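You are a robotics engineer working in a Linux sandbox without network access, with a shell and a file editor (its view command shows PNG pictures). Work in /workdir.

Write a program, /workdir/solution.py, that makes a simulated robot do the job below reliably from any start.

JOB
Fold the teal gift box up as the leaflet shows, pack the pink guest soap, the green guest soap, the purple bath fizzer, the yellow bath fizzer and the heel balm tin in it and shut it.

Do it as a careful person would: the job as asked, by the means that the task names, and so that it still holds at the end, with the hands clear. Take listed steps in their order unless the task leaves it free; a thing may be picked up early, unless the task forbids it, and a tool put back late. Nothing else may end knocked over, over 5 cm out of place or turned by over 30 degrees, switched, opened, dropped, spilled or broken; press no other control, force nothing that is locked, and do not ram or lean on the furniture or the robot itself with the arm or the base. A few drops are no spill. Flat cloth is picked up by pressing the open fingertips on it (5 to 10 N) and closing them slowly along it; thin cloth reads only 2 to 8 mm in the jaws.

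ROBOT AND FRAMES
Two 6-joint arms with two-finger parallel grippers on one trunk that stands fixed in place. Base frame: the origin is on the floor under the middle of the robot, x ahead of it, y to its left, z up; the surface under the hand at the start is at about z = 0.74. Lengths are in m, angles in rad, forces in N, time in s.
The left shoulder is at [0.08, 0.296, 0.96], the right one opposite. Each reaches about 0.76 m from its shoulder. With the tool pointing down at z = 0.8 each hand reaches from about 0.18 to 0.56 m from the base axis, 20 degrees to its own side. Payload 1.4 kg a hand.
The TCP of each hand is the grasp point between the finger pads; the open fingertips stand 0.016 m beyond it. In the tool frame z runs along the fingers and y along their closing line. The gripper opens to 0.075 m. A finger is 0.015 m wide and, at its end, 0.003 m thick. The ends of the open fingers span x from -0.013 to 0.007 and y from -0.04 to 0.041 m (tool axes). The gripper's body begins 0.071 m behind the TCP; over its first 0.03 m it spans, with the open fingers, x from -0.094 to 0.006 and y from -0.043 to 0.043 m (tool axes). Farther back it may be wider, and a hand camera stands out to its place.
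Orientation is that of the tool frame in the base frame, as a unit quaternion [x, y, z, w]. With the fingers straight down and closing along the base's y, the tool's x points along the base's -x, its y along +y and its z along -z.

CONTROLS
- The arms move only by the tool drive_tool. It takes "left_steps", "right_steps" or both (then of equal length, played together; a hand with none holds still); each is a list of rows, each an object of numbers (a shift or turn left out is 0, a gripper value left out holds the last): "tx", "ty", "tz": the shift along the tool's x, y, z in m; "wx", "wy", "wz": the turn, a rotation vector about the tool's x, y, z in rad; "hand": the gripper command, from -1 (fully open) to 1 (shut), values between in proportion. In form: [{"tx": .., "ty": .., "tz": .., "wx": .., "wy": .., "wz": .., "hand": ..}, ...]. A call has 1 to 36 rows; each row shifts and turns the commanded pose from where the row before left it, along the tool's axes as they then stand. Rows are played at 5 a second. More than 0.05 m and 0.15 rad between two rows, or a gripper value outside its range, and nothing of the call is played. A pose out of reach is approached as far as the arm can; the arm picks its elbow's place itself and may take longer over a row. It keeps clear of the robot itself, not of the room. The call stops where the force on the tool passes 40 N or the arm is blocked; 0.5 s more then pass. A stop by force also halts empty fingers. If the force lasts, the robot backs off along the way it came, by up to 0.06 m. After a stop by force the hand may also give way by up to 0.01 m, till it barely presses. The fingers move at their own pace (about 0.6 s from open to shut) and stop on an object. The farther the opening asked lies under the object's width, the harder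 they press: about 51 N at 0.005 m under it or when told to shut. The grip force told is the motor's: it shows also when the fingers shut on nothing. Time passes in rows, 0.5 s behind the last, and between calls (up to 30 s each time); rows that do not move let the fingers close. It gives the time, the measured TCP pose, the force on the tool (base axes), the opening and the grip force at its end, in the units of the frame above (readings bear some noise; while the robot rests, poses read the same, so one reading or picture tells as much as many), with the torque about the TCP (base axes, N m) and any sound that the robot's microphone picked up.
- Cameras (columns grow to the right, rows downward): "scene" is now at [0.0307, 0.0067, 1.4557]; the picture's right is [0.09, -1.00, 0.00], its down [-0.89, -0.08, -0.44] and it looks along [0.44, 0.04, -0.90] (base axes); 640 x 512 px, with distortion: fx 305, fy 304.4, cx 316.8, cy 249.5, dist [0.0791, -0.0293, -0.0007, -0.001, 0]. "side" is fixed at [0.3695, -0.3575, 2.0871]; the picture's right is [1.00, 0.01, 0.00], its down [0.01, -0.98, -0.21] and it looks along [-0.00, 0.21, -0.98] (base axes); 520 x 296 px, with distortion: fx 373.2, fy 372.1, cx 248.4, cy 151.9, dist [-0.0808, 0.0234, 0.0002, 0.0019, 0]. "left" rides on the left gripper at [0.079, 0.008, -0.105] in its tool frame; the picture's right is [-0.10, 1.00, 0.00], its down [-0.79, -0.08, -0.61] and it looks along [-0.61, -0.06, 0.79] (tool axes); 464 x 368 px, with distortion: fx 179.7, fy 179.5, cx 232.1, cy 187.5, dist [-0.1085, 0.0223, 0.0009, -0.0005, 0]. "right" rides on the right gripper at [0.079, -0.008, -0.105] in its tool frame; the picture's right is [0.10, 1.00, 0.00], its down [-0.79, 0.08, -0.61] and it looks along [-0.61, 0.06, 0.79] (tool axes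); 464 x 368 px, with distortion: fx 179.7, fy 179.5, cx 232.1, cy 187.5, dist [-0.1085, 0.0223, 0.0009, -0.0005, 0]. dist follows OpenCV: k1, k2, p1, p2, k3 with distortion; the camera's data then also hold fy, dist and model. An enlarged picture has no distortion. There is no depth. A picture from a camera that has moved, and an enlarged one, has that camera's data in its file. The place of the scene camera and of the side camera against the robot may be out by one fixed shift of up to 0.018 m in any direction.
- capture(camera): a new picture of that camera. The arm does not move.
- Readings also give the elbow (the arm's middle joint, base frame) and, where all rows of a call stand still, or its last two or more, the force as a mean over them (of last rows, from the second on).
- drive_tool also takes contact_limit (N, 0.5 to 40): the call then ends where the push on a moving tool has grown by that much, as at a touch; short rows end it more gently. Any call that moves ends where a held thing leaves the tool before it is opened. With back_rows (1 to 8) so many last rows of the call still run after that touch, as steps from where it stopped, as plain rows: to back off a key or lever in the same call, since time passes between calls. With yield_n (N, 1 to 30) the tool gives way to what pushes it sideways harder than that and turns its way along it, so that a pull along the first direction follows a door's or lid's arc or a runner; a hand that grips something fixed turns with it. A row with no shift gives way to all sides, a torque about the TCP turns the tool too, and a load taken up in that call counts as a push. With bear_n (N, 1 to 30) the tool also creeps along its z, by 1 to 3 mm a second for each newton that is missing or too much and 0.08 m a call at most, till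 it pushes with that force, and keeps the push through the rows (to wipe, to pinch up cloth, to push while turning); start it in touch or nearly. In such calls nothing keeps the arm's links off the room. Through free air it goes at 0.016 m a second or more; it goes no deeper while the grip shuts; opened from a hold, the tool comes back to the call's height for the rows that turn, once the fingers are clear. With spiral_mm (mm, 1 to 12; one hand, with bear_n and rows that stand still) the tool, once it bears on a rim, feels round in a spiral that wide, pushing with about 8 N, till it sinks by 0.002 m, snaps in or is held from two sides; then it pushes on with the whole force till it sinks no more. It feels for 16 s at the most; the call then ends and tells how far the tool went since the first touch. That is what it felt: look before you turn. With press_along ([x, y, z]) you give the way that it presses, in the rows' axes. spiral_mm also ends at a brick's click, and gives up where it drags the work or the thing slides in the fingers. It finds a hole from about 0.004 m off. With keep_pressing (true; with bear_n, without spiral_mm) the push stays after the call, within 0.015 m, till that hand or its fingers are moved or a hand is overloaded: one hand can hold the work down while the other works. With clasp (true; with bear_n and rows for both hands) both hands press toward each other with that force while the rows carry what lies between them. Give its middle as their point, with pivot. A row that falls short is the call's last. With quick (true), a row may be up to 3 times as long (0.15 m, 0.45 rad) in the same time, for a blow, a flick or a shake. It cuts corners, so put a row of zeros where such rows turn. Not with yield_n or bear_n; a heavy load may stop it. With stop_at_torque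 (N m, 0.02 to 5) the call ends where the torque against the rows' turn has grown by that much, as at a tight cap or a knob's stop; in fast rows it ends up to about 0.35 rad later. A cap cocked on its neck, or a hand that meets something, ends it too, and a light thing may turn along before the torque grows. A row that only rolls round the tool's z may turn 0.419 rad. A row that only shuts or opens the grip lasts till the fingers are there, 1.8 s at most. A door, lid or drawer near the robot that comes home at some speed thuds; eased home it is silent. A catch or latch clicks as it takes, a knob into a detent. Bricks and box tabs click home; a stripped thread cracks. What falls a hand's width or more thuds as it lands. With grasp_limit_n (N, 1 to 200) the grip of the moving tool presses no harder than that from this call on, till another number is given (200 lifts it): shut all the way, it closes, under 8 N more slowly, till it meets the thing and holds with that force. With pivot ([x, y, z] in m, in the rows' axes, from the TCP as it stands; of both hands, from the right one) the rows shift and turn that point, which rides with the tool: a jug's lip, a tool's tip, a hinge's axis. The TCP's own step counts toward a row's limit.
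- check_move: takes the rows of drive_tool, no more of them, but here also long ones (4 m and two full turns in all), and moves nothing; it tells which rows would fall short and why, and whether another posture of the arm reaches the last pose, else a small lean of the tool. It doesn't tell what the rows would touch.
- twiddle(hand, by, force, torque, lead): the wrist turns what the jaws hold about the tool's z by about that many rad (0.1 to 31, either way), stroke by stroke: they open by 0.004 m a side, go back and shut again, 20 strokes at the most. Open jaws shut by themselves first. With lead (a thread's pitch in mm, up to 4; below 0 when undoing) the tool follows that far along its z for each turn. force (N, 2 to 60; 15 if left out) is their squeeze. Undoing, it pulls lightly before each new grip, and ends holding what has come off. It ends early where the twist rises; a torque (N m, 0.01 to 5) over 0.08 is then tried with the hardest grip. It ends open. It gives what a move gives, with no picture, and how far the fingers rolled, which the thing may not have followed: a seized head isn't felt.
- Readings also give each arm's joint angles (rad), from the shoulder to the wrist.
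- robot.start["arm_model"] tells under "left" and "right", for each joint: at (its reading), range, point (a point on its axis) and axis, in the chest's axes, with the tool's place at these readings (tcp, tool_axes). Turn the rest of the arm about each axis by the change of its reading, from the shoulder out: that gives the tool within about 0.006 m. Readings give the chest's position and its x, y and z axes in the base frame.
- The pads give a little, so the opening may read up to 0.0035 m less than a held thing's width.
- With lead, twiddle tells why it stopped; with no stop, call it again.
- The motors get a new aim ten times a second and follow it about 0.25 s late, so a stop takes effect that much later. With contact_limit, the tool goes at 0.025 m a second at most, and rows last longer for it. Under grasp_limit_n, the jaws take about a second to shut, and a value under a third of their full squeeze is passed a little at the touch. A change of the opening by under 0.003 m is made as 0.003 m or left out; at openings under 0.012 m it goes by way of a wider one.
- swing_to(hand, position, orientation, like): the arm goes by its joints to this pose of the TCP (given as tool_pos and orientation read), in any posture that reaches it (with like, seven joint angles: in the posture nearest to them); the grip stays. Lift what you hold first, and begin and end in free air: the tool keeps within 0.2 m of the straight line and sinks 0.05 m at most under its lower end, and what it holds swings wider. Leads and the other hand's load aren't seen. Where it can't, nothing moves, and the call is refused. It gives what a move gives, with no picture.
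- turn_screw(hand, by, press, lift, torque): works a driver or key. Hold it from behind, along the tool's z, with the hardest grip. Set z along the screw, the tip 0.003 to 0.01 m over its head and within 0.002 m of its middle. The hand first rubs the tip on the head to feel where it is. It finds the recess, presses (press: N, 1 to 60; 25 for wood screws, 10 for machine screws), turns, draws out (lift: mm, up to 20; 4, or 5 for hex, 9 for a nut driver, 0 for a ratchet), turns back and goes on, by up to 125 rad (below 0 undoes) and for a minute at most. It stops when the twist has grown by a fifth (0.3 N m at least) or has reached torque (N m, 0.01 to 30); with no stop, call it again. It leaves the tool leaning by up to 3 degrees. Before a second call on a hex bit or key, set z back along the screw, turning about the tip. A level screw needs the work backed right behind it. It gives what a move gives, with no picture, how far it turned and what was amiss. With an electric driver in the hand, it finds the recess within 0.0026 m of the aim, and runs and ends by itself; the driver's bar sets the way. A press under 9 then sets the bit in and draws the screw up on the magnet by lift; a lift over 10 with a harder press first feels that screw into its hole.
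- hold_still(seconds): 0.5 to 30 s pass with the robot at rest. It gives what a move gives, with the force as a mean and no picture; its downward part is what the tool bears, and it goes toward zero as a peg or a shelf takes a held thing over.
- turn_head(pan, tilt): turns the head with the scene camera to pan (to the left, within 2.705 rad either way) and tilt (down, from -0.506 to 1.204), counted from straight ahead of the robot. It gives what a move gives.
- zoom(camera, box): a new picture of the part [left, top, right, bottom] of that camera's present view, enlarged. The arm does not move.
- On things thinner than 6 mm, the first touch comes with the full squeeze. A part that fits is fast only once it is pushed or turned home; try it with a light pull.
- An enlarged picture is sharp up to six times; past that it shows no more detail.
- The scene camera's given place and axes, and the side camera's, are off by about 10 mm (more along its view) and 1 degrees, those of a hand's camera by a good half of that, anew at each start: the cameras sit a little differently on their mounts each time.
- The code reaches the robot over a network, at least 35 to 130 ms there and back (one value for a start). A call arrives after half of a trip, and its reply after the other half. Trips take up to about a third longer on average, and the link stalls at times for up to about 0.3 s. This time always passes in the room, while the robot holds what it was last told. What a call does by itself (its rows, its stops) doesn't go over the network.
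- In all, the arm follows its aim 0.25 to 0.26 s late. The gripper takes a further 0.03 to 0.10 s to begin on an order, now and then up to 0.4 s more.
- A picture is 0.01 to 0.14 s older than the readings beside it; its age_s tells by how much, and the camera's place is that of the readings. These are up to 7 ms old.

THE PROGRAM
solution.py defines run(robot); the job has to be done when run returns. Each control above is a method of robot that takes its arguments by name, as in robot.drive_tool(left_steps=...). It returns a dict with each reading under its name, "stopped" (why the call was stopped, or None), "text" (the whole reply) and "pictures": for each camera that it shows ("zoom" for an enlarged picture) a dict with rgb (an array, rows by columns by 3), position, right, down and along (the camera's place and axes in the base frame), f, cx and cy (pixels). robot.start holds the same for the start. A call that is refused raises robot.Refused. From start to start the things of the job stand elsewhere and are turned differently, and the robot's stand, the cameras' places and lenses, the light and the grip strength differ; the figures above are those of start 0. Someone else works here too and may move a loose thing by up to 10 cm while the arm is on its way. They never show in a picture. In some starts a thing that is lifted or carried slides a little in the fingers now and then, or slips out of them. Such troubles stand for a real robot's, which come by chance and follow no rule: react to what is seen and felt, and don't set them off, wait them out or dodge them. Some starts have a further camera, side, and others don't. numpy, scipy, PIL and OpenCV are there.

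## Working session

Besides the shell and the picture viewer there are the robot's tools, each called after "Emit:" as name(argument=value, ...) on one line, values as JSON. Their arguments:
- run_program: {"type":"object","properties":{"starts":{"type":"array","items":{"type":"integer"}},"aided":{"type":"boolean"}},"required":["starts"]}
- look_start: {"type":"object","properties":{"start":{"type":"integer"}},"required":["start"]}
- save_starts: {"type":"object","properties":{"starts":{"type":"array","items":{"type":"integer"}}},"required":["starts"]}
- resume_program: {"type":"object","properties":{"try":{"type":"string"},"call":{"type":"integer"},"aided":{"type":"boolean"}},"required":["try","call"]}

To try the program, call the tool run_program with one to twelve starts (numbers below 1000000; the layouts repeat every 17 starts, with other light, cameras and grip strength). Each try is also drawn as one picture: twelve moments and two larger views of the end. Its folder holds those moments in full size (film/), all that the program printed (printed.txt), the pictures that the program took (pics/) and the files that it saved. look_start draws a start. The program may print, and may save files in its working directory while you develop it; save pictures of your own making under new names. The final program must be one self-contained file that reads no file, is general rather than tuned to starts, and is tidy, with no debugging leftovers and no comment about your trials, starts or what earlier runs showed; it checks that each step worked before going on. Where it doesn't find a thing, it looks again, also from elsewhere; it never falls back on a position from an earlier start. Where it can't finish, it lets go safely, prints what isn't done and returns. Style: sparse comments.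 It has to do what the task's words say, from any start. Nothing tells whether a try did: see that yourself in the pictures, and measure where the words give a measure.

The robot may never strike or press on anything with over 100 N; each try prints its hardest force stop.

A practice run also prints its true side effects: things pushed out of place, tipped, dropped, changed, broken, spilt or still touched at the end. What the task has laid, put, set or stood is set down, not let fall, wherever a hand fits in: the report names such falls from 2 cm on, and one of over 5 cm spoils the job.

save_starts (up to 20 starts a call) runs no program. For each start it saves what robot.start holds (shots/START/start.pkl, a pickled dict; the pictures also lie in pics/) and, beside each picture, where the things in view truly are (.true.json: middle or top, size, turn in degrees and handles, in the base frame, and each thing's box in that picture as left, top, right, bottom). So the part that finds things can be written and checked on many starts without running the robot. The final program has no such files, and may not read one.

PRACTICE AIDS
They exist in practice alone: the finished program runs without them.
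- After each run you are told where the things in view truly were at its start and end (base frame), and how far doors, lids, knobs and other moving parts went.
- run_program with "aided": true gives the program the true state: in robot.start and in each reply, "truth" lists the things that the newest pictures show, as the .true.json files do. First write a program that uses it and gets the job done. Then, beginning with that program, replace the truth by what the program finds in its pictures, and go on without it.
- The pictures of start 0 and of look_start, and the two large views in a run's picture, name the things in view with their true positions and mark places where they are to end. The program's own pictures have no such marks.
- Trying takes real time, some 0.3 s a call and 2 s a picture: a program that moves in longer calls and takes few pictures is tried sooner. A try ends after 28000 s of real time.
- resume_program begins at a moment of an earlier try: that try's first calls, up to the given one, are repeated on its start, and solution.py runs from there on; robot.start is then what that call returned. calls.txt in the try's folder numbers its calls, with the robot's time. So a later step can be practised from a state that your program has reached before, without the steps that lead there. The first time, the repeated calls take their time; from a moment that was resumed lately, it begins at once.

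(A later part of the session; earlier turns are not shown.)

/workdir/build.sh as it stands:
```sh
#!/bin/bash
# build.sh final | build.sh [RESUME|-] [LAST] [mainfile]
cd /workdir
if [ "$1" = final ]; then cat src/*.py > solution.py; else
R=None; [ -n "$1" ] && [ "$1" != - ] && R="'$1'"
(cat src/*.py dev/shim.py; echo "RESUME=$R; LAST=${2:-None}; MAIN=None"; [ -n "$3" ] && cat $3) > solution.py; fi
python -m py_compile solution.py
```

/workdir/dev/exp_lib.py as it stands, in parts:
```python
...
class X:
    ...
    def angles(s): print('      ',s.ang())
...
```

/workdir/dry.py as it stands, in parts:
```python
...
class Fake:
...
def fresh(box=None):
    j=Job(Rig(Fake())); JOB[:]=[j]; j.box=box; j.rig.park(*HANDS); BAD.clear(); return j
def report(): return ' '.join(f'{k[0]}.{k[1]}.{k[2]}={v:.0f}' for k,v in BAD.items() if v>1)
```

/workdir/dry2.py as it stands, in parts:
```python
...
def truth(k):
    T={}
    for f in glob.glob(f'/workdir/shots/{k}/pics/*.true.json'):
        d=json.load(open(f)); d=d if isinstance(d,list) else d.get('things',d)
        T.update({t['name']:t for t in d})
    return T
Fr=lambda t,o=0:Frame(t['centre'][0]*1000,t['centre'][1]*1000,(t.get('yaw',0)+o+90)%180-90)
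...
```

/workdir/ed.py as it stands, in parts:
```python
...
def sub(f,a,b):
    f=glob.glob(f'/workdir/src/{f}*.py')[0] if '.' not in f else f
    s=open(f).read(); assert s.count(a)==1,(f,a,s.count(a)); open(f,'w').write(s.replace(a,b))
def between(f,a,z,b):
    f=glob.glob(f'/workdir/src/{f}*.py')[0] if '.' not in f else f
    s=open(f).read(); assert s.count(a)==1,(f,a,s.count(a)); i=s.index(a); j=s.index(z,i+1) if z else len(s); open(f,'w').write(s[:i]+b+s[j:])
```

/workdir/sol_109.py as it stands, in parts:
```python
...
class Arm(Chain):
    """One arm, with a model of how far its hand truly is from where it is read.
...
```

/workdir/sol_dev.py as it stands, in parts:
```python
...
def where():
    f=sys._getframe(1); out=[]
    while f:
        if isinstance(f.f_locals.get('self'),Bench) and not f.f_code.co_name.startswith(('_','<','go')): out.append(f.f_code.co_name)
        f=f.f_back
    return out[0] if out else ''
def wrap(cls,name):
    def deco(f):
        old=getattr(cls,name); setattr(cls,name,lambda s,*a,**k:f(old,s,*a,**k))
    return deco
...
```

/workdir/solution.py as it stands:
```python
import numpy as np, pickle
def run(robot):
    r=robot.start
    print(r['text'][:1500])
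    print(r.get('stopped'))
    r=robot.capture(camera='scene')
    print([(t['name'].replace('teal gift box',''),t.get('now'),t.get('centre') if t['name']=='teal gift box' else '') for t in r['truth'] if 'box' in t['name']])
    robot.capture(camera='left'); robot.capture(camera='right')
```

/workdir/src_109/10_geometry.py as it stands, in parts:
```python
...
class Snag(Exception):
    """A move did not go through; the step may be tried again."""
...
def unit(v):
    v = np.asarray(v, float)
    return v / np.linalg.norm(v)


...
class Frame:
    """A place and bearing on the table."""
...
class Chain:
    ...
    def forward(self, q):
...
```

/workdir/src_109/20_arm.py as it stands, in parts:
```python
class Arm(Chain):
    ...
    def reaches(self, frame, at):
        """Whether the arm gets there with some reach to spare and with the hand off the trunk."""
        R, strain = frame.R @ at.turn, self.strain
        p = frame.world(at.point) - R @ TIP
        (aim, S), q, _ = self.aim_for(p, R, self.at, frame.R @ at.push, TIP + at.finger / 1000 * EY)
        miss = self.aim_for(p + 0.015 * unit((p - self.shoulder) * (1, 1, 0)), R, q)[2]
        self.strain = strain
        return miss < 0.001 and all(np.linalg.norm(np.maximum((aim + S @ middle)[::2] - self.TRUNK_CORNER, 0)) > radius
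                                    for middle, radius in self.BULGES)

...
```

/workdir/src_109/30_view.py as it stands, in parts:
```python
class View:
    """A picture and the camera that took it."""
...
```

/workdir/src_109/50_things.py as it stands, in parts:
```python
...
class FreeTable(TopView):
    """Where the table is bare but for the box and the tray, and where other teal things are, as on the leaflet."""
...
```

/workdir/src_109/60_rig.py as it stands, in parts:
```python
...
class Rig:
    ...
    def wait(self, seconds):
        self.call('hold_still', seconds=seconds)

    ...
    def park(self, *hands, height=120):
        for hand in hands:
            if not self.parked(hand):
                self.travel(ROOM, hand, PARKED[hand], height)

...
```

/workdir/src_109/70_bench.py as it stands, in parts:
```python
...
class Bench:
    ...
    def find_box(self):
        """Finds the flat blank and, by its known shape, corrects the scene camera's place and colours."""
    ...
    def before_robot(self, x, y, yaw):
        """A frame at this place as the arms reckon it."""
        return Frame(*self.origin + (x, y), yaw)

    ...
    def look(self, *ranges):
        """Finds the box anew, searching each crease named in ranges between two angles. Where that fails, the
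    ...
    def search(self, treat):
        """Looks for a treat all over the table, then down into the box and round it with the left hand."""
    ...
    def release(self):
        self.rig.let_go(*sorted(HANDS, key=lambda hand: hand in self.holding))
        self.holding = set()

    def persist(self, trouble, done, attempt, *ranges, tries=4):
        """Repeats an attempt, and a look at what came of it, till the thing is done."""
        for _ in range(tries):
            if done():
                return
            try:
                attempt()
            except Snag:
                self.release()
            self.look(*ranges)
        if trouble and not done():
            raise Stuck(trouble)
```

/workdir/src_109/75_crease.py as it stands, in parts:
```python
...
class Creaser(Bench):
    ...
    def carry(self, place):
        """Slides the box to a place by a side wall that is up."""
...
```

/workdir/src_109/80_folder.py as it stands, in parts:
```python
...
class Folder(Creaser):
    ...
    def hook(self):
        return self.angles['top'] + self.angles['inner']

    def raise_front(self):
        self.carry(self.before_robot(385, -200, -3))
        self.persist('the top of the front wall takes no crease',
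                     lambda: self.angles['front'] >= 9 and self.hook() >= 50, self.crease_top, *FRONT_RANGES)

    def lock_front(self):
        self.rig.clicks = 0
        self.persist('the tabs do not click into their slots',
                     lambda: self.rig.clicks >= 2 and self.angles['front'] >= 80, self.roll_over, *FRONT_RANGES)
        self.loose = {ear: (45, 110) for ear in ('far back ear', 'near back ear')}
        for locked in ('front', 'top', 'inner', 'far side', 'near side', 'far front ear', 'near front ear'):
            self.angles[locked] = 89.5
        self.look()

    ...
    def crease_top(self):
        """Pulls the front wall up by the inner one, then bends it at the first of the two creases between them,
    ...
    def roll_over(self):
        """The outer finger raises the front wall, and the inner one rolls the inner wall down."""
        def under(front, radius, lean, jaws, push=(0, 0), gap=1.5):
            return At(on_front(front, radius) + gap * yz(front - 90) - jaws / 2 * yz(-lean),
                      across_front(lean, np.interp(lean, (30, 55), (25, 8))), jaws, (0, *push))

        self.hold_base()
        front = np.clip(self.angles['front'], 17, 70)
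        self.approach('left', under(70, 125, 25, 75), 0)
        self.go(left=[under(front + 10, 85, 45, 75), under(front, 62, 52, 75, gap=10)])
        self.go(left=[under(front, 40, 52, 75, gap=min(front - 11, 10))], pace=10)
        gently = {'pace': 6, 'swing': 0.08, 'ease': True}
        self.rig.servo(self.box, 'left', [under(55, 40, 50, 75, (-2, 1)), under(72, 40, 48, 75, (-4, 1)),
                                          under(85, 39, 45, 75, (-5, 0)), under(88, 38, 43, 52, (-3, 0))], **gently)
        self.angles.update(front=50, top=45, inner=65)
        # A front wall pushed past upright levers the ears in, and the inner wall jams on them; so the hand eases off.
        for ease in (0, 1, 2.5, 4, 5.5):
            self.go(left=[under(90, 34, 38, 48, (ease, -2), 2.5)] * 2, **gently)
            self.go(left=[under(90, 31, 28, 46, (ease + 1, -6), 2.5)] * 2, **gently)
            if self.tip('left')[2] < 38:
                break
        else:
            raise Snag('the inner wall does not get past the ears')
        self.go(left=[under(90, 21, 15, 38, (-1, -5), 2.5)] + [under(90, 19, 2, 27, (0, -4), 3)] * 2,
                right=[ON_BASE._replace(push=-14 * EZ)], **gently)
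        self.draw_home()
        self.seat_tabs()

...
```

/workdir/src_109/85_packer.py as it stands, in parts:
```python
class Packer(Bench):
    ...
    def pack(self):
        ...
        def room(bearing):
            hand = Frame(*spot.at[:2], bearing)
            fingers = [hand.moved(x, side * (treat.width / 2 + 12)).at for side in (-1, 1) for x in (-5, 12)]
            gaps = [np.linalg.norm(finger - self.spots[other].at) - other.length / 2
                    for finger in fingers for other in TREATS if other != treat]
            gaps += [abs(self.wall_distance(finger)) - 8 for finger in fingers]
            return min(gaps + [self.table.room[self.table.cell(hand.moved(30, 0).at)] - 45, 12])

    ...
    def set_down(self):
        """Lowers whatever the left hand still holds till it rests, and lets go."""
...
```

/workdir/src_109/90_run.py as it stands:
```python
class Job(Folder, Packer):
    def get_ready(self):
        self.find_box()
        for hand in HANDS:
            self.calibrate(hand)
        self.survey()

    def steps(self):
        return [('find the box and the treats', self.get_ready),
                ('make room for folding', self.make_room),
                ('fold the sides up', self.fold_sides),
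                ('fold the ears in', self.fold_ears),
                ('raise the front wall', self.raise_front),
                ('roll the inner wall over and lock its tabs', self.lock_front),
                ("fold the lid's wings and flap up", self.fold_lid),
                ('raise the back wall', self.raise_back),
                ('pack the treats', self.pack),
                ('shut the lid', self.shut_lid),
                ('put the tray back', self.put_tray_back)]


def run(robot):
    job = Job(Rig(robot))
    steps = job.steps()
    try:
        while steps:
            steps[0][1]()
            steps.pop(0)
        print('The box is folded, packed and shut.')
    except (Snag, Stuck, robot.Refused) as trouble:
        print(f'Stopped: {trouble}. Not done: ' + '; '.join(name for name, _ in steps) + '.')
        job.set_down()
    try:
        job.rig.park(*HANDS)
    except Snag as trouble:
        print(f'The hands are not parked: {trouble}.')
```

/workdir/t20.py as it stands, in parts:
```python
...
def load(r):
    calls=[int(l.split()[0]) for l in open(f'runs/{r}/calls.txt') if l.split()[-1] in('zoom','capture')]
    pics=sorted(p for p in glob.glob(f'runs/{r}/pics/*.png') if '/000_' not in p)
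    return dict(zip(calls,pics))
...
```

```bash
cd /workdir; grep -h -i "stopped" runs/10[1-8]*/trace.txt runs/09*/trace.txt 2>/dev/null | grep -v "left the tool" | cut -c1-230 | head -40; grep -h "short by" runs/*/trace.txt | sed 's/.*hand out of reach/OOR/' | sed 's/[0-9]\+/N/g' | sort | uniq -c | sort -rn | cut -c1-200 | head
```

```text
#249 draw_home  l -18,76,11 e=-8,-2,-6 F=0,-1,0 w=8.4/56 front=90 inner=107 top=73 stopped in row 2 (right hand): the force on the tool passed its limit at 40 N (the readings are from after the stop); the commanded pose is now the
#113 lift  r 121,-18,28 e=12,2,2 F=1,1,-1 w=33.4/0 [381,-205,-7 t0] fs=6 stopped in row 12 (right hand): the force on the tool passed its limit at 40 N (the readings are from after the stop); the commanded pose is now the measured
#80 wedge  r 116,-19,29 e=3,1,-45 F=0,0,1 w=63.4/0 [293,-211,-3 t0] fs=40 stopped in row 4 (right hand): the force on the tool passed its limit at 43 N (the readings are from after the stop); the commanded pose is now the measured
#413 approach  r -105,-44,89 e=-5,-4,-2 F=-2,-2,-1 w=30.4/0  stopped in row 8 (right hand): the arm was blocked; the commanded pose is now the measured one
#91 wedge  r -118,-39,21 e=-5,1,-53 F=-2,-1,2 w=62.1/0 [476,-175,9 t0] ns=25 stopped in row 4 (right hand): the force on the tool passed its limit at 40 N (the readings are from after the stop); the commanded pose is now the measu
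#152 wedge  r 104,-17,24 e=3,3,5 F=1,-1,5 w=3.5/28 [394,-207,-4 t3] fbe=-2 ffe=-2 fs=135 stopped in row 16 (right hand): the force on the tool passed its limit at 45 N (the readings are from after the stop); the commanded pose is 
#80 wedge  r 119,-21,29 e=7,-1,-45 F=1,0,-0 w=63.5/0 [316,-196,23 t0] fs=36 stopped in row 5 (right hand): the force on the tool passed its limit at 42 N (the readings are from after the stop); the commanded pose is now the measur
#248 draw_home  l -15,87,10 e=-5,9,-7 F=1,-2,-2 w=8.5/55 [383,-185,-3 t1] inner=110 top=70 stopped in row 10 (right hand): the force on the tool passed its limit at 40 N (the readings are from after the stop); the commanded pose i
#254 roll_over  l -14,70,52 e=-4,5,-5 F=-1,3,1 w=52.2/0 [390,-192,-5 t0] front=80 inner=22 ffe=88 nfe=91 top=61 stopped in row 2 (right hand): the force on the tool passed its limit at 40 N (the readings are from after the stop); 
#73 lift  r -114,-45,8 e=5,-5,5 F=-1,0,-0 w=50.1/0 [430,-321,-2 t0]  stops so far: 1, the hardest at 40 N | stopped in row 2 (right hand): the force on the tool passed its limit at 40 N (the readings are from after the stop); the 
#90 wedge  r -120,-40,5 e=-3,-0,3 F=0,-0,1 w=62.4/0  stops so far: 2, the hardest at 40 N | stopped in row 3 (right hand): the force on the tool passed its limit at 40 N (the readings are from after the stop); the commanded
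#137 wedge  r -116,-38,5 e=-2,2,2 F=-0,0,-1 w=57.2/0  stops so far: 1, the hardest at 40 N | stopped in row 3 (right hand): the force on the tool passed its limit at 40 N (the readings are from after the stop); the commanded
#307 bend_over  r 73,-221,31 e=15,4,23 F=-4,0,24 w=2.9/12 [372,-181,-3 t0] fw=140 stopped in row 6 (right hand): the arm was blocked; the commanded pose is now the measured one
#247 roll_over  l -12,118,36 e=-2,18,5 F=1,-1,0 w=75.0/0 [389,-186,-2 t0]  stopped in row 6 (left hand): the force on the tool passed its limit at 40 N (the readings are from after the stop); the commanded pose is now the measured
#274 roll_over  l -16,80,12 e=-6,2,-4 F=-0,1,2 w=8.6/55 [391,-189,-1 t0]  stopped in row 2 (left hand): the force on the tool passed its limit at 40 N (the readings are from after the stop); the commanded pose is now the measured 
#79 wedge  r -121,-40,21 e=-9,-0,-53 F=-0,0,1 w=61.6/0 ns=22 stopped in row 4 (right hand): the force on the tool passed its limit at 44 N (the readings are from after the stop); the commanded pose is now the measured one
#153 wedge  r 116,-21,28 e=5,-1,-46 F=-2,-0,1 w=63.0/0 fs=44 stopped in row 5 (right hand): the force on the tool passed its limit at 40 N (the readings are from after the stop); the commanded pose is now the measured one
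#106 bend_over  r -62,-44,34 e=-8,-4,24 F=1,0,4 w=2.9/12 [448,-327,-6 t0]  stopped in row 5 (right hand): the force on the tool passed its limit at 42 N (the readings are from after the stop); the commanded pose is now the measure
#124 bend_over  r -61,-40,34 e=-7,0,24 F=4,2,6 w=2.9/13 [419,-211,-4 t0]  stopped in row 5 (right hand): the force on the tool passed its limit at 46 N (the readings are from after the stop); the commanded pose is now the measured
#135 bend_over  r -62,-39,34 e=-8,1,22 F=-21,-4,35 w=3.1/7 [467,-214,-7 t0]  stopped in row 6 (right hand): the force on the tool passed its limit at 43 N (the readings are from after the stop); the commanded pose is now the measu
#161 wedge  r 116,-22,31 e=4,-2,-43 F=2,2,-2 w=62.6/0 fs=42 stopped in row 4 (right hand): the force on the tool passed its limit at 40 N (the readings are from after the stop); the commanded pose is now the measured one
#277 roll_over  l -14,81,14 e=-4,3,-2 F=4,-8,2 w=8.5/55 fs=88 stopped in row 4 (left hand): the arm was blocked; the commanded pose is now the measured one
#310 roll_over  l -11,76,14 e=-1,-2,-2 F=6,-11,2 w=8.5/55 [387,-204,-1 t2] back=-2 fs=88 stopped in row 4 (left hand): the arm was blocked; the commanded pose is now the measured one
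#341 roll_over  l -13,77,14 e=-3,-1,-2 F=5,-9,1 w=8.5/55 [389,-202,-1 t2] back=-2 stopped in row 4 (left hand): the arm was blocked; the commanded pose is now the measured one
#81 wedge  r 119,-21,28 e=7,-1,-46 F=0,-1,-0 w=59.9/0 [294,-210,-3 t0] fs=39 stopped in row 5 (right hand): the force on the tool passed its limit at 40 N (the readings are from after the stop); the commanded pose is now the measu
#94 wedge  r 105,-18,18 e=0,2,-4 F=-0,0,-1 w=15.5/10 [298,-214,-1 t1] fs=117 stopped in row 16 (right hand): the force on the tool passed its limit at 40 N (the readings are from after the stop); the commanded pose is now the meas
#86 wedge  r -124,-40,24 e=-11,-0,-50 F=-3,0,1 w=59.8/0 ns=25 stopped in row 4 (right hand): the force on the tool passed its limit at 41 N (the readings are from after the stop); the commanded pose is now the measured one
#475 approach  r -105,-47,84 e=-5,-7,-7 F=-2,-1,-2 w=30.4/0  stopped in row 8 (right hand): the arm was blocked; the commanded pose is now the measured one
#250 draw_home  l -10,81,12 e=-0,3,-5 F=2,-2,-0 w=8.4/56 [383,-195,-4 t0] front=90 inner=110 ns=88 top=71 stopped in row 4 (right hand): the force on the tool passed its limit at 40 N (the readings are from after the stop); the co
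     25 OOR, approached as far as the arm can: row N (row N: joint N at its end (N is at the shoulder); short by N.N m and N.N rad)
      7 OOR, approached as far as the arm can: row N (row N: the arm would meet the other arm; short by N.N m and N.N rad)
      4 OOR, approached as far as the arm can: row N (row N: the arm would meet the other arm; short by N.N m and N.N rad) | the right forearm leant on somet
      2 OOR, approached as far as the arm can: row N (row N: the arm would meet the other arm; short by N.N m and N.N rad) | the right forearm leant on so
      1 OOR, approached as far as the arm can: row N (row N: the arm would meet the other arm; short by N.N m and N.N rad) | the left forearm leant on somet
```

```bash
cd /workdir && for d in runs/108* runs/105*; do echo "$(basename $d | cut -c10-) $(grep crease_top $d/trace.txt | sed -n '4,6p' | sed 's/#[0-9]* crease_top//; s/\[[^]]*\]//; s/w=[^ ]*//; s/hold_still//' | tr '\n' '|' | cut -c1-220)"; done; grep crease_top runs/108_start311/trace.txt | cut -c1-200
```

```text
1013   l -9,132,15 e=1,-0,7 F=-0,3,12  front=3 inner=9 nfe=90 top=99 |    |  l -8,120,44 e=2,12,-1 F=2,5,0  front=40 nfe=86 top=70 |
208   l -9,131,12 e=1,-1,4 F=-0,3,11  front=1 inner=17 top=93 |    |  l -8,116,45 e=2,9,0 F=1,5,-1  front=44 inner=8 top=66 |
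216   l -10,132,11 e=0,-1,3 F=0,2,11  front=-0 inner=11 ns=85 top=101 |    |  l -10,120,42 e=-0,13,-2 F=-1,6,-0  front=40 ns=84 top=70 |
311   l -9,131,11 e=1,-2,4 F=0,2,10  front=-0 inner=20 nfe=92 top=93 |    |  l -8,116,45 e=2,8,1 F=2,-2,0  front=44 inner=11 nfe=87 top=64 |
325   l -9,131,12 e=1,-1,4 F=-2,6,11  front=-0 inner=27 nfe=91 top=86 |    |  l -8,115,47 e=2,8,2 F=3,-2,-1  front=43 inner=11 nfe=86 top=62 |
326   l -8,130,13 e=2,-2,5 F=1,3,11  front=2 inner=14 nfe=89 top=96 |    |  l -8,117,44 e=2,9,-1 F=-0,4,-0  front=42 inner=10 nfe=87 top=66 |
335   l -9,133,13 e=1,0,6 F=-0,3,11  front=-0 inner=20 nfe=90 ns=85 top=93 |    |  l -9,118,47 e=1,11,3 F=-1,4,-1  front=43 inner=10 nfe=87 ns=82 top=65 |
336   l -9,131,12 e=1,-1,4 F=-0,3,11  front=1 inner=17 top=93 |     |  l -9,118,46 e=1,10,1 F=-1,5,-0  front=44 inner=12 top=63 |
349   l -9,133,10 e=1,1,3 F=-0,2,9  front=2 inner=22 nfe=89 top=89 |    |  l -8,117,46 e=2,9,1 F=-0,5,-1  front=47 inner=10 nfe=87 top=62 |
351   l -10,130,12 e=-0,-3,4 F=1,-0,10  front=1 inner=17 top=92 |    |  l -9,116,46 e=1,9,2 F=1,0,-1  front=43 inner=10 top=65 |
352   l -10,131,13 e=-0,-1,6 F=-1,3,10  front=-0 inner=10 nfe=95 top=101 |    |  l -10,119,46 e=0,12,1 F=1,3,-1  front=40 nfe=87 top=69 |
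354   l -9,131,12 e=1,-1,4 F=-0,2,9  front=-0 inner=21 nfe=94 top=92 |    |  l -8,118,46 e=2,10,1 F=0,4,0  front=43 inner=10 nfe=87 top=65 |
311   l -11,131,11 e=-1,-1,4 F=2,-2,9  front=-0 inner=24 nfe=92 top=89 |    |  l -10,115,45 e=-0,8,1 F=3,-3,-1  front=44 inner=11 nfe=87 top=64 |
325   l -10,131,12 e=-0,-1,4 F=-3,4,11  front=0 inner=22 ns=86 top=91 |    |  l -10,117,44 e=0,10,-0 F=1,0,-1  front=40 inner=13 ns=84 top=66 |
326   l -9,131,11 e=1,-1,4 F=-2,2,10  front=-0 inner=18 nfe=93 top=95 |    |  l -9,117,44 e=1,10,-1 F=2,1,-0  front=42 inner=10 nfe=87 top=67 |
329   l -11,132,13 e=-1,-1,5 F=1,2,11  front=2 inner=19 nfe=88 top=91 |    |  l -11,118,44 e=-1,11,-1 F=-0,5,0   front=42 inner=10 nfe=86 top=66 |
330   l -8,131,14 e=2,-1,6 F=0,2,13  front=3 inner=11 nfe=90 top=98 |    |  l -8,119,43 e=2,11,-2 F=-1,5,-0  front=40 inner=10 nfe=87 top=69 |
332   l -8,133,13 e=2,1,6 F=1,-2,11  front=4 inner=26 top=84 |    |  l -7,114,48 e=3,7,4 F=2,0,1  front=49 inner=11 top=58 |
333   l -10,133,13 e=-0,0,5 F=1,3,11  front=2 inner=21 nfe=88 top=90 |    |  l -11,118,44 e=-1,11,-1 F=-4,10,1  front=44 inner=11 nfe=86 top=65 |
335   l -10,133,13 e=-0,0,6 F=0,3,10  front=-0 inner=21 nfe=93 top=92 |    |  l -9,118,47 e=1,11,3 F=3,-1,-0  front=42 inner=11 nfe=87 top=66 |
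336   l -9,132,12 e=1,-1,4 F=-0,2,10  front=1 inner=27 nfe=90 top=85 |    |  l -8,118,46 e=2,11,1 F=-0,5,1  front=42 inner=16 nfe=87 top=61 |
339   l -9,133,13 e=1,1,5 F=-0,2,10  front=-0 inner=26 nfe=93 top=87 |    |  l -9,119,46 e=1,11,1 F=-0,5,0  front=43 inner=12 nfe=87 top=65 |
341   l -9,130,13 e=1,-2,6 F=-1,2,10  front=-0 inner=12 ns=85 top=98 |    |  l -9,119,45 e=1,11,0 F=-0,4,-0  front=39 inner=10 ns=83 top=70 |
349   l -10,134,11 e=0,2,4 F=1,3,11  front=3 inner=26 nfe=89 top=84 |    |  l -9,117,47 e=1,10,2 F=-2,5,0  front=48 inner=11 nfe=86 top=60 |
#233 crease_top  l -10,158,20 e=0,-1,2 F=-2,1,1 w=2.3/31 inner=33 top=6 
#234 crease_top  l -7,149,49 e=3,0,1 F=2,-2,-0 w=2.5/31 front=28 inner=22 top=1 
#235 crease_top  l -9,125,27 e=1,-1,5 F=-1,2,3 w=3.0/30 inner=7 top=14 
#236 crease_top  l -9,131,11 e=1,-2,4 F=0,2,10 w=3.2/27 front=-0 inner=20 nfe=92 top=93 
#237 crease_top hold_still   
#238 crease_top  l -8,116,45 e=2,8,1 F=2,-2,0 w=2.7/29 front=44 inner=11 nfe=87 top=64 
#239 crease_top hold_still   
#240 crease_top  l -11,109,104 e=-1,2,-6 F=-1,2,-1 w=29.6/0 front=18 inner=20 top=52 
```

```bash
cd /workdir && sed -n '/^class Chain/,$p' src/10_geometry.py; sed -n '/^class Treat/,/^TRAY/p' src/50_things.py; cat dry2.py; python - <<'E'
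import pickle,numpy as np,importlib.util
s=importlib.util.spec_from_file_location('S','/workdir/sol_109.py');S=importlib.util.module_from_spec(s);s.loader.exec_module(S)
st=pickle.load(open('/workdir/shots/1/start.pkl','rb'))
a=S.Arm('left',st)
print([j['range'] for j in st['arm_model']['left']['joints']] if 'joints' in st['arm_model']['left'] else st['arm_model']['left'])
q=np.array([0.895,1.29,0.272,1.299,1.662,0.396])
for e in (-0.3,-.2,-.1,0,.1,.2,.272,.35,.45,.55):
    q[2]=e;p,R,P,A=a.forward(q);print(e,np.linalg.norm(P[3]-P[1]).round(4),p.round(4))
E
```

```text
class Chain:
    """Kinematics of one arm."""

    def __init__(self, model, chest):
        keep = [i for i, a in enumerate(model['axis']) if np.linalg.norm(a) > 0.5]
        self.keep = keep
        self.at = np.array(model['at'])[keep]
        self.lo, self.hi = (np.array(model['range'])[keep] + (0.01, -0.01)).T
        self.points = np.array(model['point'])[keep] + chest
        self.axes = np.array([unit(model['axis'][i]) for i in keep])
        self.tcp = np.array(model['tcp']) + chest
        u, _, vt = np.linalg.svd(np.array(model['tool_axes']).T)
        self.R = u @ vt

    def forward(self, q):
        R, t = np.eye(3), np.zeros(3)
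        points, axes = np.empty((6, 3)), np.empty((6, 3))
        for i in range(6):
            points[i], axes[i] = R @ self.points[i] + t, R @ self.axes[i]
            Q = cv2.Rodrigues(axes[i] * (q[i] - self.at[i]))[0]
            R, t = Q @ R, Q @ (t - points[i]) + points[i]
        return R @ self.tcp + t, R @ self.R, points, axes

    def inverse(self, p, R, q):
        q = np.array(q, float)
        for _ in range(40):
            pq, Rq, points, axes = self.forward(q)
            e = np.r_[p - pq, 0.2 * cv2.Rodrigues(R @ Rq.T)[0].ravel()]
            miss = np.linalg.norm(e)
            if miss < 1e-4:
                break
            J = np.vstack([np.cross(axes, pq - points).T, 0.2 * axes.T])
            dq = np.linalg.solve(J.T @ J + 1e-4 * np.eye(6), J.T @ e)
            q = np.clip(q + dq * min(1, 0.4 / np.abs(dq).max()), self.lo, self.hi)
        return q, miss
class Treat(NamedTuple):
    """Something to pack: its size, its colour (hue, leeway, least saturation), its place in the box, and how far
    the hand leans to reach there."""
    name: str
    width: float
    length: float
    colour: tuple
    place: tuple
    lean: float


TREATS = (Treat('heel balm tin', 42, 42, None, (50, -26), 25),
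          Treat('purple bath fizzer', 40, 40, (265, 25, 0.18), (0, -36), 18),
          Treat('yellow bath fizzer', 40, 40, (52, 10, 0.5), (-50, -26), 15),
          Treat('green guest soap', 36, 54, (90, 28, 0.18), (36, 29), 20),
          Treat('pink guest soap', 36, 54, (342, 24, 0.14), (-36, 29), 15))


class TopView:
    """A picture laid out on a level plane over the table: rows go along x, columns along y."""

    def __init__(self, view, pitch, height=0, low=(100, -750), high=(800, 550)):
        self.pitch, self.low = pitch, np.array(low, float)
        x, y = np.meshgrid(*(np.arange(a, b, pitch) for a, b in zip(low, high)), indexing='ij')
        self.points = np.dstack([x, y])
        uv, seen = view.project(ROOM.world(np.c_[x.ravel(), y.ravel(), np.full(x.size, height)]))
        uv[~seen] = -9
        self.rgb = cv2.remap(view.rgb, np.float32(uv).reshape(*x.shape, 2), None, cv2.INTER_LINEAR)

    def stencil(self, outlines, yaw, radius):
        n = int(radius / self.pitch)
        mask = np.zeros((2 * n + 1, 2 * n + 1), np.float32)
        for outline in outlines:
            cells = np.asarray(outline) @ about(EZ, yaw)[:2, :2].T / self.pitch + n
            cv2.fillPoly(mask, [np.rint(cells[:, ::-1] * 16).astype(np.int32)], 1, shift=4)
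        return mask

    def best_place(self, evidence, stencil, yaws, allowed=True):
        """The frame at which the stencil covers most of the evidence, and how much that is."""
        found = []
        for yaw in yaws:
            score = cv2.filter2D(np.float32(evidence), -1, stencil(yaw), borderType=cv2.BORDER_CONSTANT) * allowed
            found.append((Frame(*self.points.reshape(-1, 2)[score.argmax()], yaw), score.max()))
        return max(found, key=lambda f: f[1])


def oblong(size):
    return np.array([(1, 1), (1, -1), (-1, -1), (-1, 1)]) * size / 2


def spot_box(view, angles):
    top = TopView(view, 4)
    outlines = [(np.array(PANELS[name][3]) @ R.T[:2] + t)[:, :2] for name, (R, t) in fold(angles).items()]
    frame, score = top.best_place(1.0 * is_teal(top.rgb) - is_wood(top.rgb),
                                  lambda yaw: top.stencil(outlines, yaw, 350), range(-60, 61, 3))
    return frame if score > 0.6 * top.stencil(outlines, 0, 350).sum() else None


def find_tin(view, low, high, least):
    """The tin's lid is a pale label with dark print, in a darker ring."""
    top = TopView(view, 1, 21, low, high)
    light = np.log(top.rgb.min(2) + 8)
    x, y = np.mgrid[-22:23, -22:23]
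    radius, sector = np.hypot(x, y), np.degrees(np.arctan2(y, x)) % 360 // 45

    def mean(inner, outer, part=True):
        kernel = np.float32((radius >= inner) & (radius <= outer) & part)
        return cv2.filter2D(light, -1, kernel / kernel.sum())

    label = np.array([mean(13.5, 16.5, sector == k) for k in range(8)])
    ring = np.array([mean(18, 20.5, sector == k) for k in range(8)])
    score = np.minimum(label - ring, 0.5).mean(0) - label.std(0) + 2 * np.minimum(label.mean(0) - mean(0, 10), 0.08)
    cell = np.unravel_index(score.argmax(), score.shape)
    return Frame(*top.points[cell]) if score[cell] > least else None


def find_treat(view, treat, near, reach):
    """Where the treat lies, if that is within reach of the given place; its bearing is that of its length."""
    if treat.colour is None:
        return find_tin(view, near - reach - 22, near + reach + 22, 0.42 if reach > 30 else 0.25)
    low = near - reach - 35
    top = TopView(view, 1, 13, low, near + reach + 35)
    rgb = np.minimum(cv2.blur(top.rgb, (3, 3)) / view.white, 1)
    hue, saturation, value = cv2.split(cv2.cvtColor(rgb, cv2.COLOR_RGB2HSV))
    wanted, leeway, least = treat.colour
    off_hue, strength, found = abs((hue - wanted + 180) % 360 - 180) / leeway, saturation / least * (value > 0.15), []
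    core = opened((off_hue < 1) & (strength > 0.8), 5)
    # Overexposed parts fade, drift in hue, or burn out and leave a gap.
    for fade, drift, gap in ((1, 1, 1), (0.8, 1, 1), (0.6, 1.3, 1), (0.45, 1.9, 1), (0.2, 1.9, 1), (0.2, 1.2, 17),
                             (0, np.inf, 1)):
        mask = (off_hue < 1) & (strength > 1) | (value > 0.9) & (off_hue < drift) & (strength >= fade)
        mask = opened(1 - opened(~mask, gap), 5)
        for contour in cv2.findContours(mask, cv2.RETR_LIST, cv2.CHAIN_APPROX_NONE)[0]:
            middle, size, yaw = cv2.minAreaRect(np.float32(contour[:, 0, ::-1] + top.low))
            excess = np.sort(size) - (treat.width, treat.length)
            solid = cv2.contourArea(contour[::-1], True) > 0.9 * cv2.contourArea(cv2.convexHull(contour))
            if (solid and excess.min() > -6 and excess.max() < 20
                    and core[cv2.fillPoly(0 * mask, [contour], 1) > 0].mean() > 0.08):
                yaw = (yaw + 90 * (size[1] > size[0]) + 90) % 180 - 90
                found.append((value[int(middle[0] - low[0]), int(middle[1] - low[1])] + fade / 2, *middle, yaw))
    return Frame(*max(found)[1:]) if found else None


def find_tray(view, near):
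    top = TopView(view, 2, 6, near - 240, near + 240)
    pale = np.where(is_wood(top.rgb) | is_teal(top.rgb), -1, 1) * top.rgb.any(2)

    def stencil(yaw):
        return 2 * top.stencil([oblong(TRAY)], yaw, 180) - top.stencil([oblong(TRAY + 30)], yaw, 180)

    allowed = np.linalg.norm(top.points - near, axis=2) < 130
    frame, _ = top.best_place(pale, stencil, range(-88, 90, 4), allowed)
    frame, score = top.best_place(pale, stencil, frame.yaw + np.arange(-2, 2.1, 0.5), allowed)
    return frame if score > 0.8 * abs(stencil(0)).sum() else None


class FreeTable(TopView):
    """Where the table is bare but for the box and the tray, and where other teal things are, as on the leaflet."""

    def __init__(self, view, box, tray):
        super().__init__(view, 4)
        smooth = cv2.blur(self.rgb, (3, 3))
        covered = np.zeros(smooth.shape[:2], np.uint8)
        for frame, outline in [(box, panel[3]) for panel in PANELS.values()] + [(tray, oblong(TRAY))]:
            corners = ROOM.local(frame.world(np.c_[outline, np.zeros(len(outline))]))
            cells = [np.int32(self.cell(corner)[::-1]) for corner in corners]
            cv2.fillPoly(covered, [np.array(cells)], 1)
            cv2.polylines(covered, [np.array(cells)], True, 1, 7)
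        self.blocked = opened(~(is_wood(smooth) & (blueness(smooth) < -0.17)) & (covered == 0), 4)
        self.room = self.pitch * cv2.distanceTransform(1 - self.blocked, cv2.DIST_L2, 5)
        self.teal = grown((blueness(self.rgb) > 0.1) & (covered == 0), 5) & self.blocked

    def decoys(self, view):
        corners = ROOM.world(np.c_[oblong(200) + (400, 0), np.zeros(4)])
        cells = (1000 * corners[:, :2] - self.low)[:, ::-1] / self.pitch
        warp = cv2.getPerspectiveTransform(np.float32(cells), np.float32(view.project(corners)[0]))
        return cv2.warpPerspective(self.teal, warp, view.rgb.shape[1::-1])

    def cell(self, point):
        cell = np.rint((np.array(point[:2]) - self.low) / self.pitch).astype(int)
        return tuple(np.clip(cell, 0, np.array(self.rgb.shape[:2]) - 1))

    def place_for_tray(self, tray, least_y):
        """A place for the tray at least so far left, with room for the hand at its left rim, and easy to reach."""
        stencil = self.stencil([oblong(TRAY + (20, 70)) + (0, 25)], tray.yaw, 210)
        overlap = cv2.filter2D(np.float32(self.blocked), -1, stencil)
        cost = overlap + np.linalg.norm(self.points - (min(tray.at[0], 470), least_y), axis=2)
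        cost[self.points[..., 1] < least_y] = np.inf
        return Frame(*self.points.reshape(-1, 2)[cost.argmin()], tray.yaw)
"""dry2.py [layouts]: whole job on the fake robot"""
from dry import *
import json,glob
def truth(k):
    T={}
    for f in glob.glob(f'/workdir/shots/{k}/pics/*.true.json'):
        d=json.load(open(f)); d=d if isinstance(d,list) else d.get('things',d)
        T.update({t['name']:t for t in d})
    return T
Fr=lambda t,o=0:Frame(t['centre'][0]*1000,t['centre'][1]*1000,(t.get('yaw',0)+o+90)%180-90)
Bench.look=lambda s,*r:None; Bench.fit=lambda s,*a:False; Rig.zoom=lambda s,*a:None
class BF:
    def __init__(s,*a):pass
    def misfit(s): return 0
G['BoxFit']=BF; Bench.compare=lambda s,v:BF()
def after(name,f):
    old=getattr(Job,name)
    def _g(s,*a): r=old(s,*a); f(s,*a); return r
    setattr(Job,name,_g)
after('lift',lambda s,c:s.angles.update({c.name:22}))
after('wedge',lambda s,c:s.angles.update({c.name:45}))
after('bend_over',lambda s,c:s.angles.update({c.name:85 if c.furthest>120 else 60}))
after('flatten',lambda s,c:s.angles.update({c.name:100}))
after('turn_ear',lambda s,sd,e,sy:s.angles.update({e:82}))
after('nudge_ear',lambda s,sx:s.angles.update({f"{'far' if sx>0 else 'near'} back ear":85}))
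after('draw_home',lambda s:setattr(s.rig,'clicks',2))
after('put',lambda s,t,l:s.spots.update({t:s.box.moved(*t.place)}))
Job.check_hold=lambda s,t:None; Rig.hand_view=lambda s,h:None; G['find_treat']=lambda v,t,n,r:JOB[0].spots[t]
Rig.opening=lambda s,h:40 if h=='right' else 8
Job.find_treats=lambda s,*a:s.rig.park('left',height=95)
_m=Job.most_roll
def _mr(s,m,w):
    r=_m(s,m,w)
    if r<m: print(f'{where2()}{m:.0f}>{r:.0f}',end=' ')
    return r
Job.most_roll=_mr
def find_tray(s,near):
    new=Frame(*(2*near-s.tray.at[:2]),s.tray.yaw)
    for t in TREATS:
        if s.wall_distance(s.spots[t].at)>0: s.spots[t]=Frame(*(s.spots[t].at+new.at-s.tray.at)[:2],s.spots[t].yaw)
    s.tray=new; s.rig.park('left')
Job.find_tray=find_tray
def where2():
    f=sys._getframe(1)
    while f:
        if isinstance(f.f_locals.get('self'),Bench) and not f.f_code.co_name.startswith(('_','<')) and f.f_code.co_name not in('go','approach'):
            c=f.f_locals.get('crease'); return f.f_code.co_name+(':'+sh(c.name) if c else '')
        f=f.f_back
    return ''
import dry; dry.where=where2
if __name__=='__main__':
  for k in map(int,sys.argv[1:] or range(17)):
    T=truth(k); j=fresh(Fr(T['teal gift box'])); D['rows']=0
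    j.spots={t:Fr(T[t.name],90) for t in TREATS}; j.tray=j.tray_home=Frame(*(j.spots[TREATS[2]].at+j.spots[TREATS[3]].at)[:2]/2,j.spots[TREATS[3]].yaw-3)
    j.table=FreeTable(View(Fake(k).start['pictures']['scene']),j.box,j.tray); j.table.blocked[:]=0; j.table.room[:]=100
    try:
        for name,step in j.steps()[1:]: step()
    except Stuck as e: print(e)
    print(k,I([*j.tray_home.at[:2],j.tray_home.yaw]),f"{D['rows']/5:.0f}s",report(),flush=True)
{'at': [-0.42586, 0.43912, 0.0, 1.39696, 1.29381, 1.59261, -0.4222], 'range': [[-2.58309, 3.01942], [-1.53589, 2.05949], [0.0, 0.0], [0.03491, 3.05433], [-1.53589, 1.53589], [0.03491, 3.10669], [-2.05949, 2.05949]], 'point': [[0.06, 0.3, -0.0409], [0.0782, 0.3082, 0.0], [0.0782, 0.3082, 0.0], [0.1804, 0.3546, 0.239], [0.4101, 0.4588, 0.2326], [0.4468, 0.4755, 0.1591], [0.4109, 0.46, 0.1234]], 'axis': [[0.0, 0.0, -1.0], [-0.4131, 0.9107, 0.0], [0.0, 0.0, 0.0], [-0.4131, 0.9107, 0.0], [-0.4131, 0.9107, 0.0], [0.9106, 0.413, 0.0118], [-0.0017, -0.0248, 0.9997]], 'slides': [False, False, False, False, False, False, False], 'tcp': [0.3671, 0.4631, -0.0077], 'tool_axes': [[-1.0, -0.0038, -0.0018], [-0.0039, 0.9997, 0.0248], [0.0017, 0.0248, -0.9997]]}
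-0.3 0.4977 [ 0.4342 -0.1696  1.0284]
-0.2 0.5039 [ 0.4329 -0.168   0.9958]
-0.1 0.5089 [ 0.4296 -0.1638  0.9636]
0 0.5126 [ 0.4242 -0.1571  0.932 ]
0.1 0.5151 [ 0.417  -0.148   0.9015]
0.2 0.5163 [ 0.4078 -0.1366  0.8723]
0.272 0.5163 [ 0.4001 -0.127   0.8522]
0.35 0.5156 [ 0.3908 -0.1154  0.8316]
0.45 0.5135 [ 0.3774 -0.0987  0.8069]
0.55 0.5102 [ 0.3625 -0.0801  0.7845]
```

```bash
cd /workdir && python - <<'E'
from ed import *
sub('10',"""        self.points = np.array(model['point'])""","""        self.lo[2] = max(self.lo[2], 0.5)  # The elbow keeps off full stretch.
        self.points = np.array(model['point'])""")
sub('20',"p + 0.015 * unit(","p + 0.011 * unit(")
sub('60',"""                harmless = 'left the tool' in trouble or re.search(r'at its end.*short by 0\\.0[01]', reply['text'])
                if not harmless or not row or slips > 12:""","""                near_enough = re.search(r'(at its end|this posture).*short by 0\\.0[01]', reply['text'])
                if not (near_enough or 'left the tool' in trouble) or not row or slips > 12:""")
sub('70',"""                self.release()
            self.look(*ranges)""","""                self.release()
                self.rig.park('left', height=95)
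            self.look(*ranges)""")
between('80',"    def raise_front(self):","        self.loose = {ear: (45, 110)",'''    def hooked(self):
        """Whether the front wall is creased enough for a finger to get under it."""
        return self.angles['front'] >= 9 and self.angles['top'] > 0 and self.hook() >= 50

    def raise_front(self):
        self.carry(self.before_robot(385, -200, -3))
        self.persist('the top of the front wall takes no crease', self.hooked, self.crease_top, *FRONT_RANGES)
        self.rig.clicks = 0

    def lock_front(self):
        self.persist('the tabs do not click into their slots',
                     lambda: self.rig.clicks >= 2 and self.angles['front'] >= 80,
                     lambda: self.roll_over() if self.hooked() else self.crease_top(), *FRONT_RANGES, tries=6)
''')
sub('80',"under(70, 125, 25, 75)","under(57, 138, 25, 75)")
sub('80',"under(front + 10, 85, 45, 75)","under(front + 10, 98, 45, 75)")
sub('90',"""        self.find_box()
""","""        self.find_box()
        self.origin = np.zeros(2)
""")
sub('90',"""                ('put the tray back', self.put_tray_back)]
""","""                ('put the tray back', self.put_tray_back)]

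    def work_through(self, step):
        \"\"\"A step that snags between its own attempts is taken up again from where things stand.\"\"\"
        for _ in range(2):
            try:
                return step()
            except Snag:
                self.set_down()
        step()
""")
sub('90',"            steps[0][1]()\n","            job.work_through(steps[0][1])\n")
E
cat ed.py; diff -r src src_109; sed -n '/^class View/,/^def /p' src/30_view.py
```

```text
import glob
def sub(f,a,b):
    f=glob.glob(f'/workdir/src/{f}*.py')[0] if '.' not in f else f
    s=open(f).read(); assert s.count(a)==1,(f,a,s.count(a)); open(f,'w').write(s.replace(a,b))
def between(f,a,z,b):
    f=glob.glob(f'/workdir/src/{f}*.py')[0] if '.' not in f else f
    s=open(f).read(); assert s.count(a)==1,(f,a,s.count(a)); i=s.index(a); j=s.index(z,i+1) if z else len(s); open(f,'w').write(s[:i]+b+s[j:])
diff -r src/10_geometry.py src_109/10_geometry.py
90d89
<         self.lo[2] = max(self.lo[2], 0.5)  # The elbow keeps off full stretch.
diff -r src/20_arm.py src_109/20_arm.py
97c97
<         miss = self.aim_for(p + 0.011 * unit((p - self.shoulder) * (1, 1, 0)), R, q)[2]
---
>         miss = self.aim_for(p + 0.015 * unit((p - self.shoulder) * (1, 1, 0)), R, q)[2]
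diff -r src/60_rig.py src_109/60_rig.py
121,122c121,122
<                 near_enough = re.search(r'(at its end|this posture).*short by 0\.0[01]', reply['text'])
<                 if not (near_enough or 'left the tool' in trouble) or not row or slips > 12:
---
>                 harmless = 'left the tool' in trouble or re.search(r'at its end.*short by 0\.0[01]', reply['text'])
>                 if not harmless or not row or slips > 12:
diff -r src/70_bench.py src_109/70_bench.py
169d168
<                 self.rig.park('left', height=95)
diff -r src/80_folder.py src_109/80_folder.py
84,87d83
<     def hooked(self):
<         """Whether the front wall is creased enough for a finger to get under it."""
<         return self.angles['front'] >= 9 and self.angles['top'] > 0 and self.hook() >= 50
< 
90,91c86,87
<         self.persist('the top of the front wall takes no crease', self.hooked, self.crease_top, *FRONT_RANGES)
<         self.rig.clicks = 0
---
>         self.persist('the top of the front wall takes no crease',
>                      lambda: self.angles['front'] >= 9 and self.hook() >= 50, self.crease_top, *FRONT_RANGES)
93a90
>         self.rig.clicks = 0
95,96c92
<                      lambda: self.rig.clicks >= 2 and self.angles['front'] >= 80,
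<                      lambda: self.roll_over() if self.hooked() else self.crease_top(), *FRONT_RANGES, tries=6)
---
>                      lambda: self.rig.clicks >= 2 and self.angles['front'] >= 80, self.roll_over, *FRONT_RANGES)
148,149c144,145
<         self.approach('left', under(57, 138, 25, 75), 0)
<         self.go(left=[under(front + 10, 98, 45, 75), under(front, 62, 52, 75, gap=10)])
---
>         self.approach('left', under(70, 125, 25, 75), 0)
>         self.go(left=[under(front + 10, 85, 45, 75), under(front, 62, 52, 75, gap=10)])
diff -r src/90_run.py src_109/90_run.py
6d5
<         self.origin = np.zeros(2)
24,32d22
<     def work_through(self, step):
<         """A step that snags between its own attempts is taken up again from where things stand."""
<         for _ in range(2):
<             try:
<                 return step()
<             except Snag:
<                 self.set_down()
<         step()
< 
39c29
<             job.work_through(steps[0][1])
---
>             steps[0][1]()
class View:
    """A picture and the camera that took it."""

    def __init__(self, picture, balance=1.0):
        self.rgb, self.white = np.float32(np.asarray(picture['rgb']) * balance), 255 * float(np.min(balance))
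        self.f, self.cx, self.cy = picture['f'], picture['cx'], picture['cy']
        self.fy = picture.get('fy', self.f)
        self.dist = np.array(picture.get('dist', np.zeros(5)), float)
        u, _, vt = np.linalg.svd(np.c_[picture['right'], picture['down'], picture['along']])
        self.given = np.array(picture['position'], float), u @ vt
        self.shift(np.zeros(6))

    def shift(self, d):
        self.moved = np.array(d)
        self.p, self.R = self.given[0] + d[:3], turn(d[3:]) @ self.given[1]

    def project(self, P):
        d = (np.atleast_2d(P) - self.p) @ self.R
        z = np.maximum(d[:, 2], 1e-3)
        x, y = d[:, 0] / z, d[:, 1] / z
        r2 = x * x + y * y
        k1, k2, p1, p2, _ = self.dist
        k = 1 + k1 * r2 + k2 * r2 * r2
        u = self.cx + self.f * (x * k + 2 * p1 * x * y + p2 * (r2 + 2 * x * x))
        v = self.cy + self.fy * (y * k + p1 * (r2 + 2 * y * y) + 2 * p2 * x * y)
        h, w = self.rgb.shape[:2]
        return np.c_[u, v], (d[:, 2] > 0.02) & (r2 < 4) & (u > 2) & (v > 2) & (u < w - 3) & (v < h - 3)


def blueness(rgb):
```

```bash
cd /workdir && cat dry.py | head -60; ./build.sh; nproc; (for k in "0 1 2" "3 4 5" "6 7 8" "9 10 11" "12 13 14" "15 16"; do python dry2.py $k > "/tmp/dry_${k// /_}.txt" 2>&1 & done; wait); cat /tmp/dry_*.txt | cut -c1-420
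```

```text
"""dry.py START : runs solution.py on a fake robot, reporting reach and guard problems"""
import runpy,pickle,numpy as np,sys,os
os.chdir('/tmp')
G=runpy.run_path('/workdir/solution.py')['run'].__globals__
exec(open('/workdir/dev/hull.py').read(),G)
globals().update({k:v for k,v in G.items() if not k.startswith('__')})
class Fake:
    Refused=KeyError
    def __init__(s,k=0): s.start=pickle.load(open(f'/workdir/shots/{k}/start.pkl','rb'))
def call(s,control,**kw):
    D['n']+=1; D['rows']=D.get('rows',0)+max([len(v)+3 for k,v in kw.items() if k.endswith('_steps')]+[5*kw.get('seconds',0)])
    for a in s.arms.values(): a.read=a.aim; a.width=0.003; a.q=a.inverse(*a.aim,a.q)[0]
    return dict(text='',stopped=None,t=0)
Rig.call=call; Rig.settle=lambda s,h:None
Rig.servo=lambda s,f,h,way,most=0,extra=0,**k:s.go(f,**{h:way},**k) or np.zeros(3)
BAD={}
old=Arm.aim_for
def aim_for(s,*a):
    r=old(s,*a)
    if sys._getframe(1).f_code.co_name=='reaches': return r
    k=(where(),s.name[0],'miss'); BAD[k]=max(BAD.get(k,0),r[2]*1000); return r
Arm.aim_for=aim_for
def check(s,h,rows):
    a=s.arms[h]; o=s.arms['left' if h=='right' else 'right']; q=a.q; oh=o.hull(o.inverse(*o.aim,o.q)[0])
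    for aim,_ in rows:
        q,m=a.inverse(*aim,q); hl=a.hull(q)
        for n,v in(('miss',m*1000),('trunk',8-1000*gap_to_trunk(hl)),('arms',8-1000*gap_between(hl,oh))):
            k=(where(),h[0],n); BAD[k]=max(BAD.get(k,0),v)
G['CHECK']=check
def fresh(box=None):
    j=Job(Rig(Fake())); JOB[:]=[j]; j.box=box; j.rig.park(*HANDS); BAD.clear(); return j
def report(): return ' '.join(f'{k[0]}.{k[1]}.{k[2]}={v:.0f}' for k,v in BAD.items() if v>1)
2
bend_over:ns45>39 bend_over:nw45>39 0 392,179,0 729s 
lift:ns48>46 wedge:ns48>46 bend_over:ns45>37 bend_over:nw45>39 1 517,20,2 763s put.l.miss=18
lift:ns48>46 wedge:ns48>46 bend_over:ns45>39 bend_over:nw45>39 2 392,129,0 719s 
lift:ns48>40 wedge:ns48>38 bend_over:ns45>31 bend_over:nw45>39 12 492,79,0 754s 
lift:fs55>47 wedge:fs55>53 bend_over:fs45>33 bend_over:ns45>39 bend_over:nw45>39 13 342,129,0 730s 
lift:ns48>46 wedge:ns48>46 bend_over:ns45>39 bend_over:nw45>39 14 392,129,0 719s 
lift:ns48>44 wedge:ns48>44 bend_over:ns45>35 bend_over:nw45>39 15 392,179,0 720s 
bend_over:ns45>39 bend_over:nw45>39 16 390,130,-2 728s 
lift:fs55>47 wedge:fs55>53 bend_over:fs45>35 bend_over:ns45>39 bend_over:nw45>39 3 380,130,6 730s 
bend_over:ns45>39 bend_over:nw45>39 4 392,129,0 719s 
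lift:ns48>44 wedge:ns48>44 bend_over:ns45>35 bend_over:nw45>39 5 536,50,5 759s 
lift:ns48>32 bend_over:ns45>21 bend_over:nw45>39 6 492,179,0 710s 
lift:ns48>36 bend_over:ns45>27 bend_over:nw45>39 7 492,179,0 709s 
wedge:ns48>46 bend_over:ns45>39 bend_over:nw45>39 8 442,29,0 757s 
lift:ns48>34 bend_over:ns45>25 bend_over:nw45>39 9 492,229,0 711s 
lift:ns48>40 wedge:ns48>38 bend_over:ns45>31 bend_over:nw45>39 10 477,68,2 756s 
lift:ns48>46 wedge:ns48>46 bend_over:ns45>37 bend_over:nw45>39 11 392,229,0 722s 
```

```bash
cd /workdir && sed -i "s/if sys._getframe(1).f_code.co_name=='reaches': return r/if sys._getframe(1).f_code.co_name=='reaches' or os.environ.get('FINAL'): return r/" dry.py && FINAL=1 python dry2.py 1; python - <<'E'
import sys; sys.argv=['x']
from dry2 import *
# margins for packing when the box is off its place
for dx,dy in ((0,0),(0,-22),(20,-15),(0,-45),(25,-45)):
    T=truth(1); j=fresh(Frame(395+dx,-85+dy,0)); os.environ['FINAL']='1'
    j.spots={t:Frame(*(Fr(T[t.name],90).at[:2]+(-62,72)),Fr(T[t.name],90).yaw) for t in TREATS}; j.tray=Frame(456,91,0)
    j.table=FreeTable(View(Fake(1).start['pictures']['scene']),j.box,j.tray); j.table.blocked[:]=0; j.table.room[:]=100
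    j.pack(); print(dx,dy,report())
E
```

```text
lift:ns48>46 wedge:ns48>46 bend_over:ns45>37 bend_over:nw45>39 1 517,20,2 763s 
0 0 
0 -22 
20 -15 
0 -45 
25 -45 
```

```bash
cd /workdir && cat runs/108_start311/printed.txt; cat > dev/m_snag.py <<'E'
ONCE=[1]
@wrap(Rig,'wait')
def _(old,s,sec):
    if where()=='crease_top' and ONCE:
        ONCE.pop(); raise Snag('test')
    return old(s,sec)
E
n=$(grep -o '4@[0-9]*' runs/108_start311/printed.txt | cut -c3-); echo $n; ./build.sh 108_start311/mark_$n 6 dev/m_snag.py
```

```text
1@62 2@69 3@179 4@222 5@242 6@277 222
```

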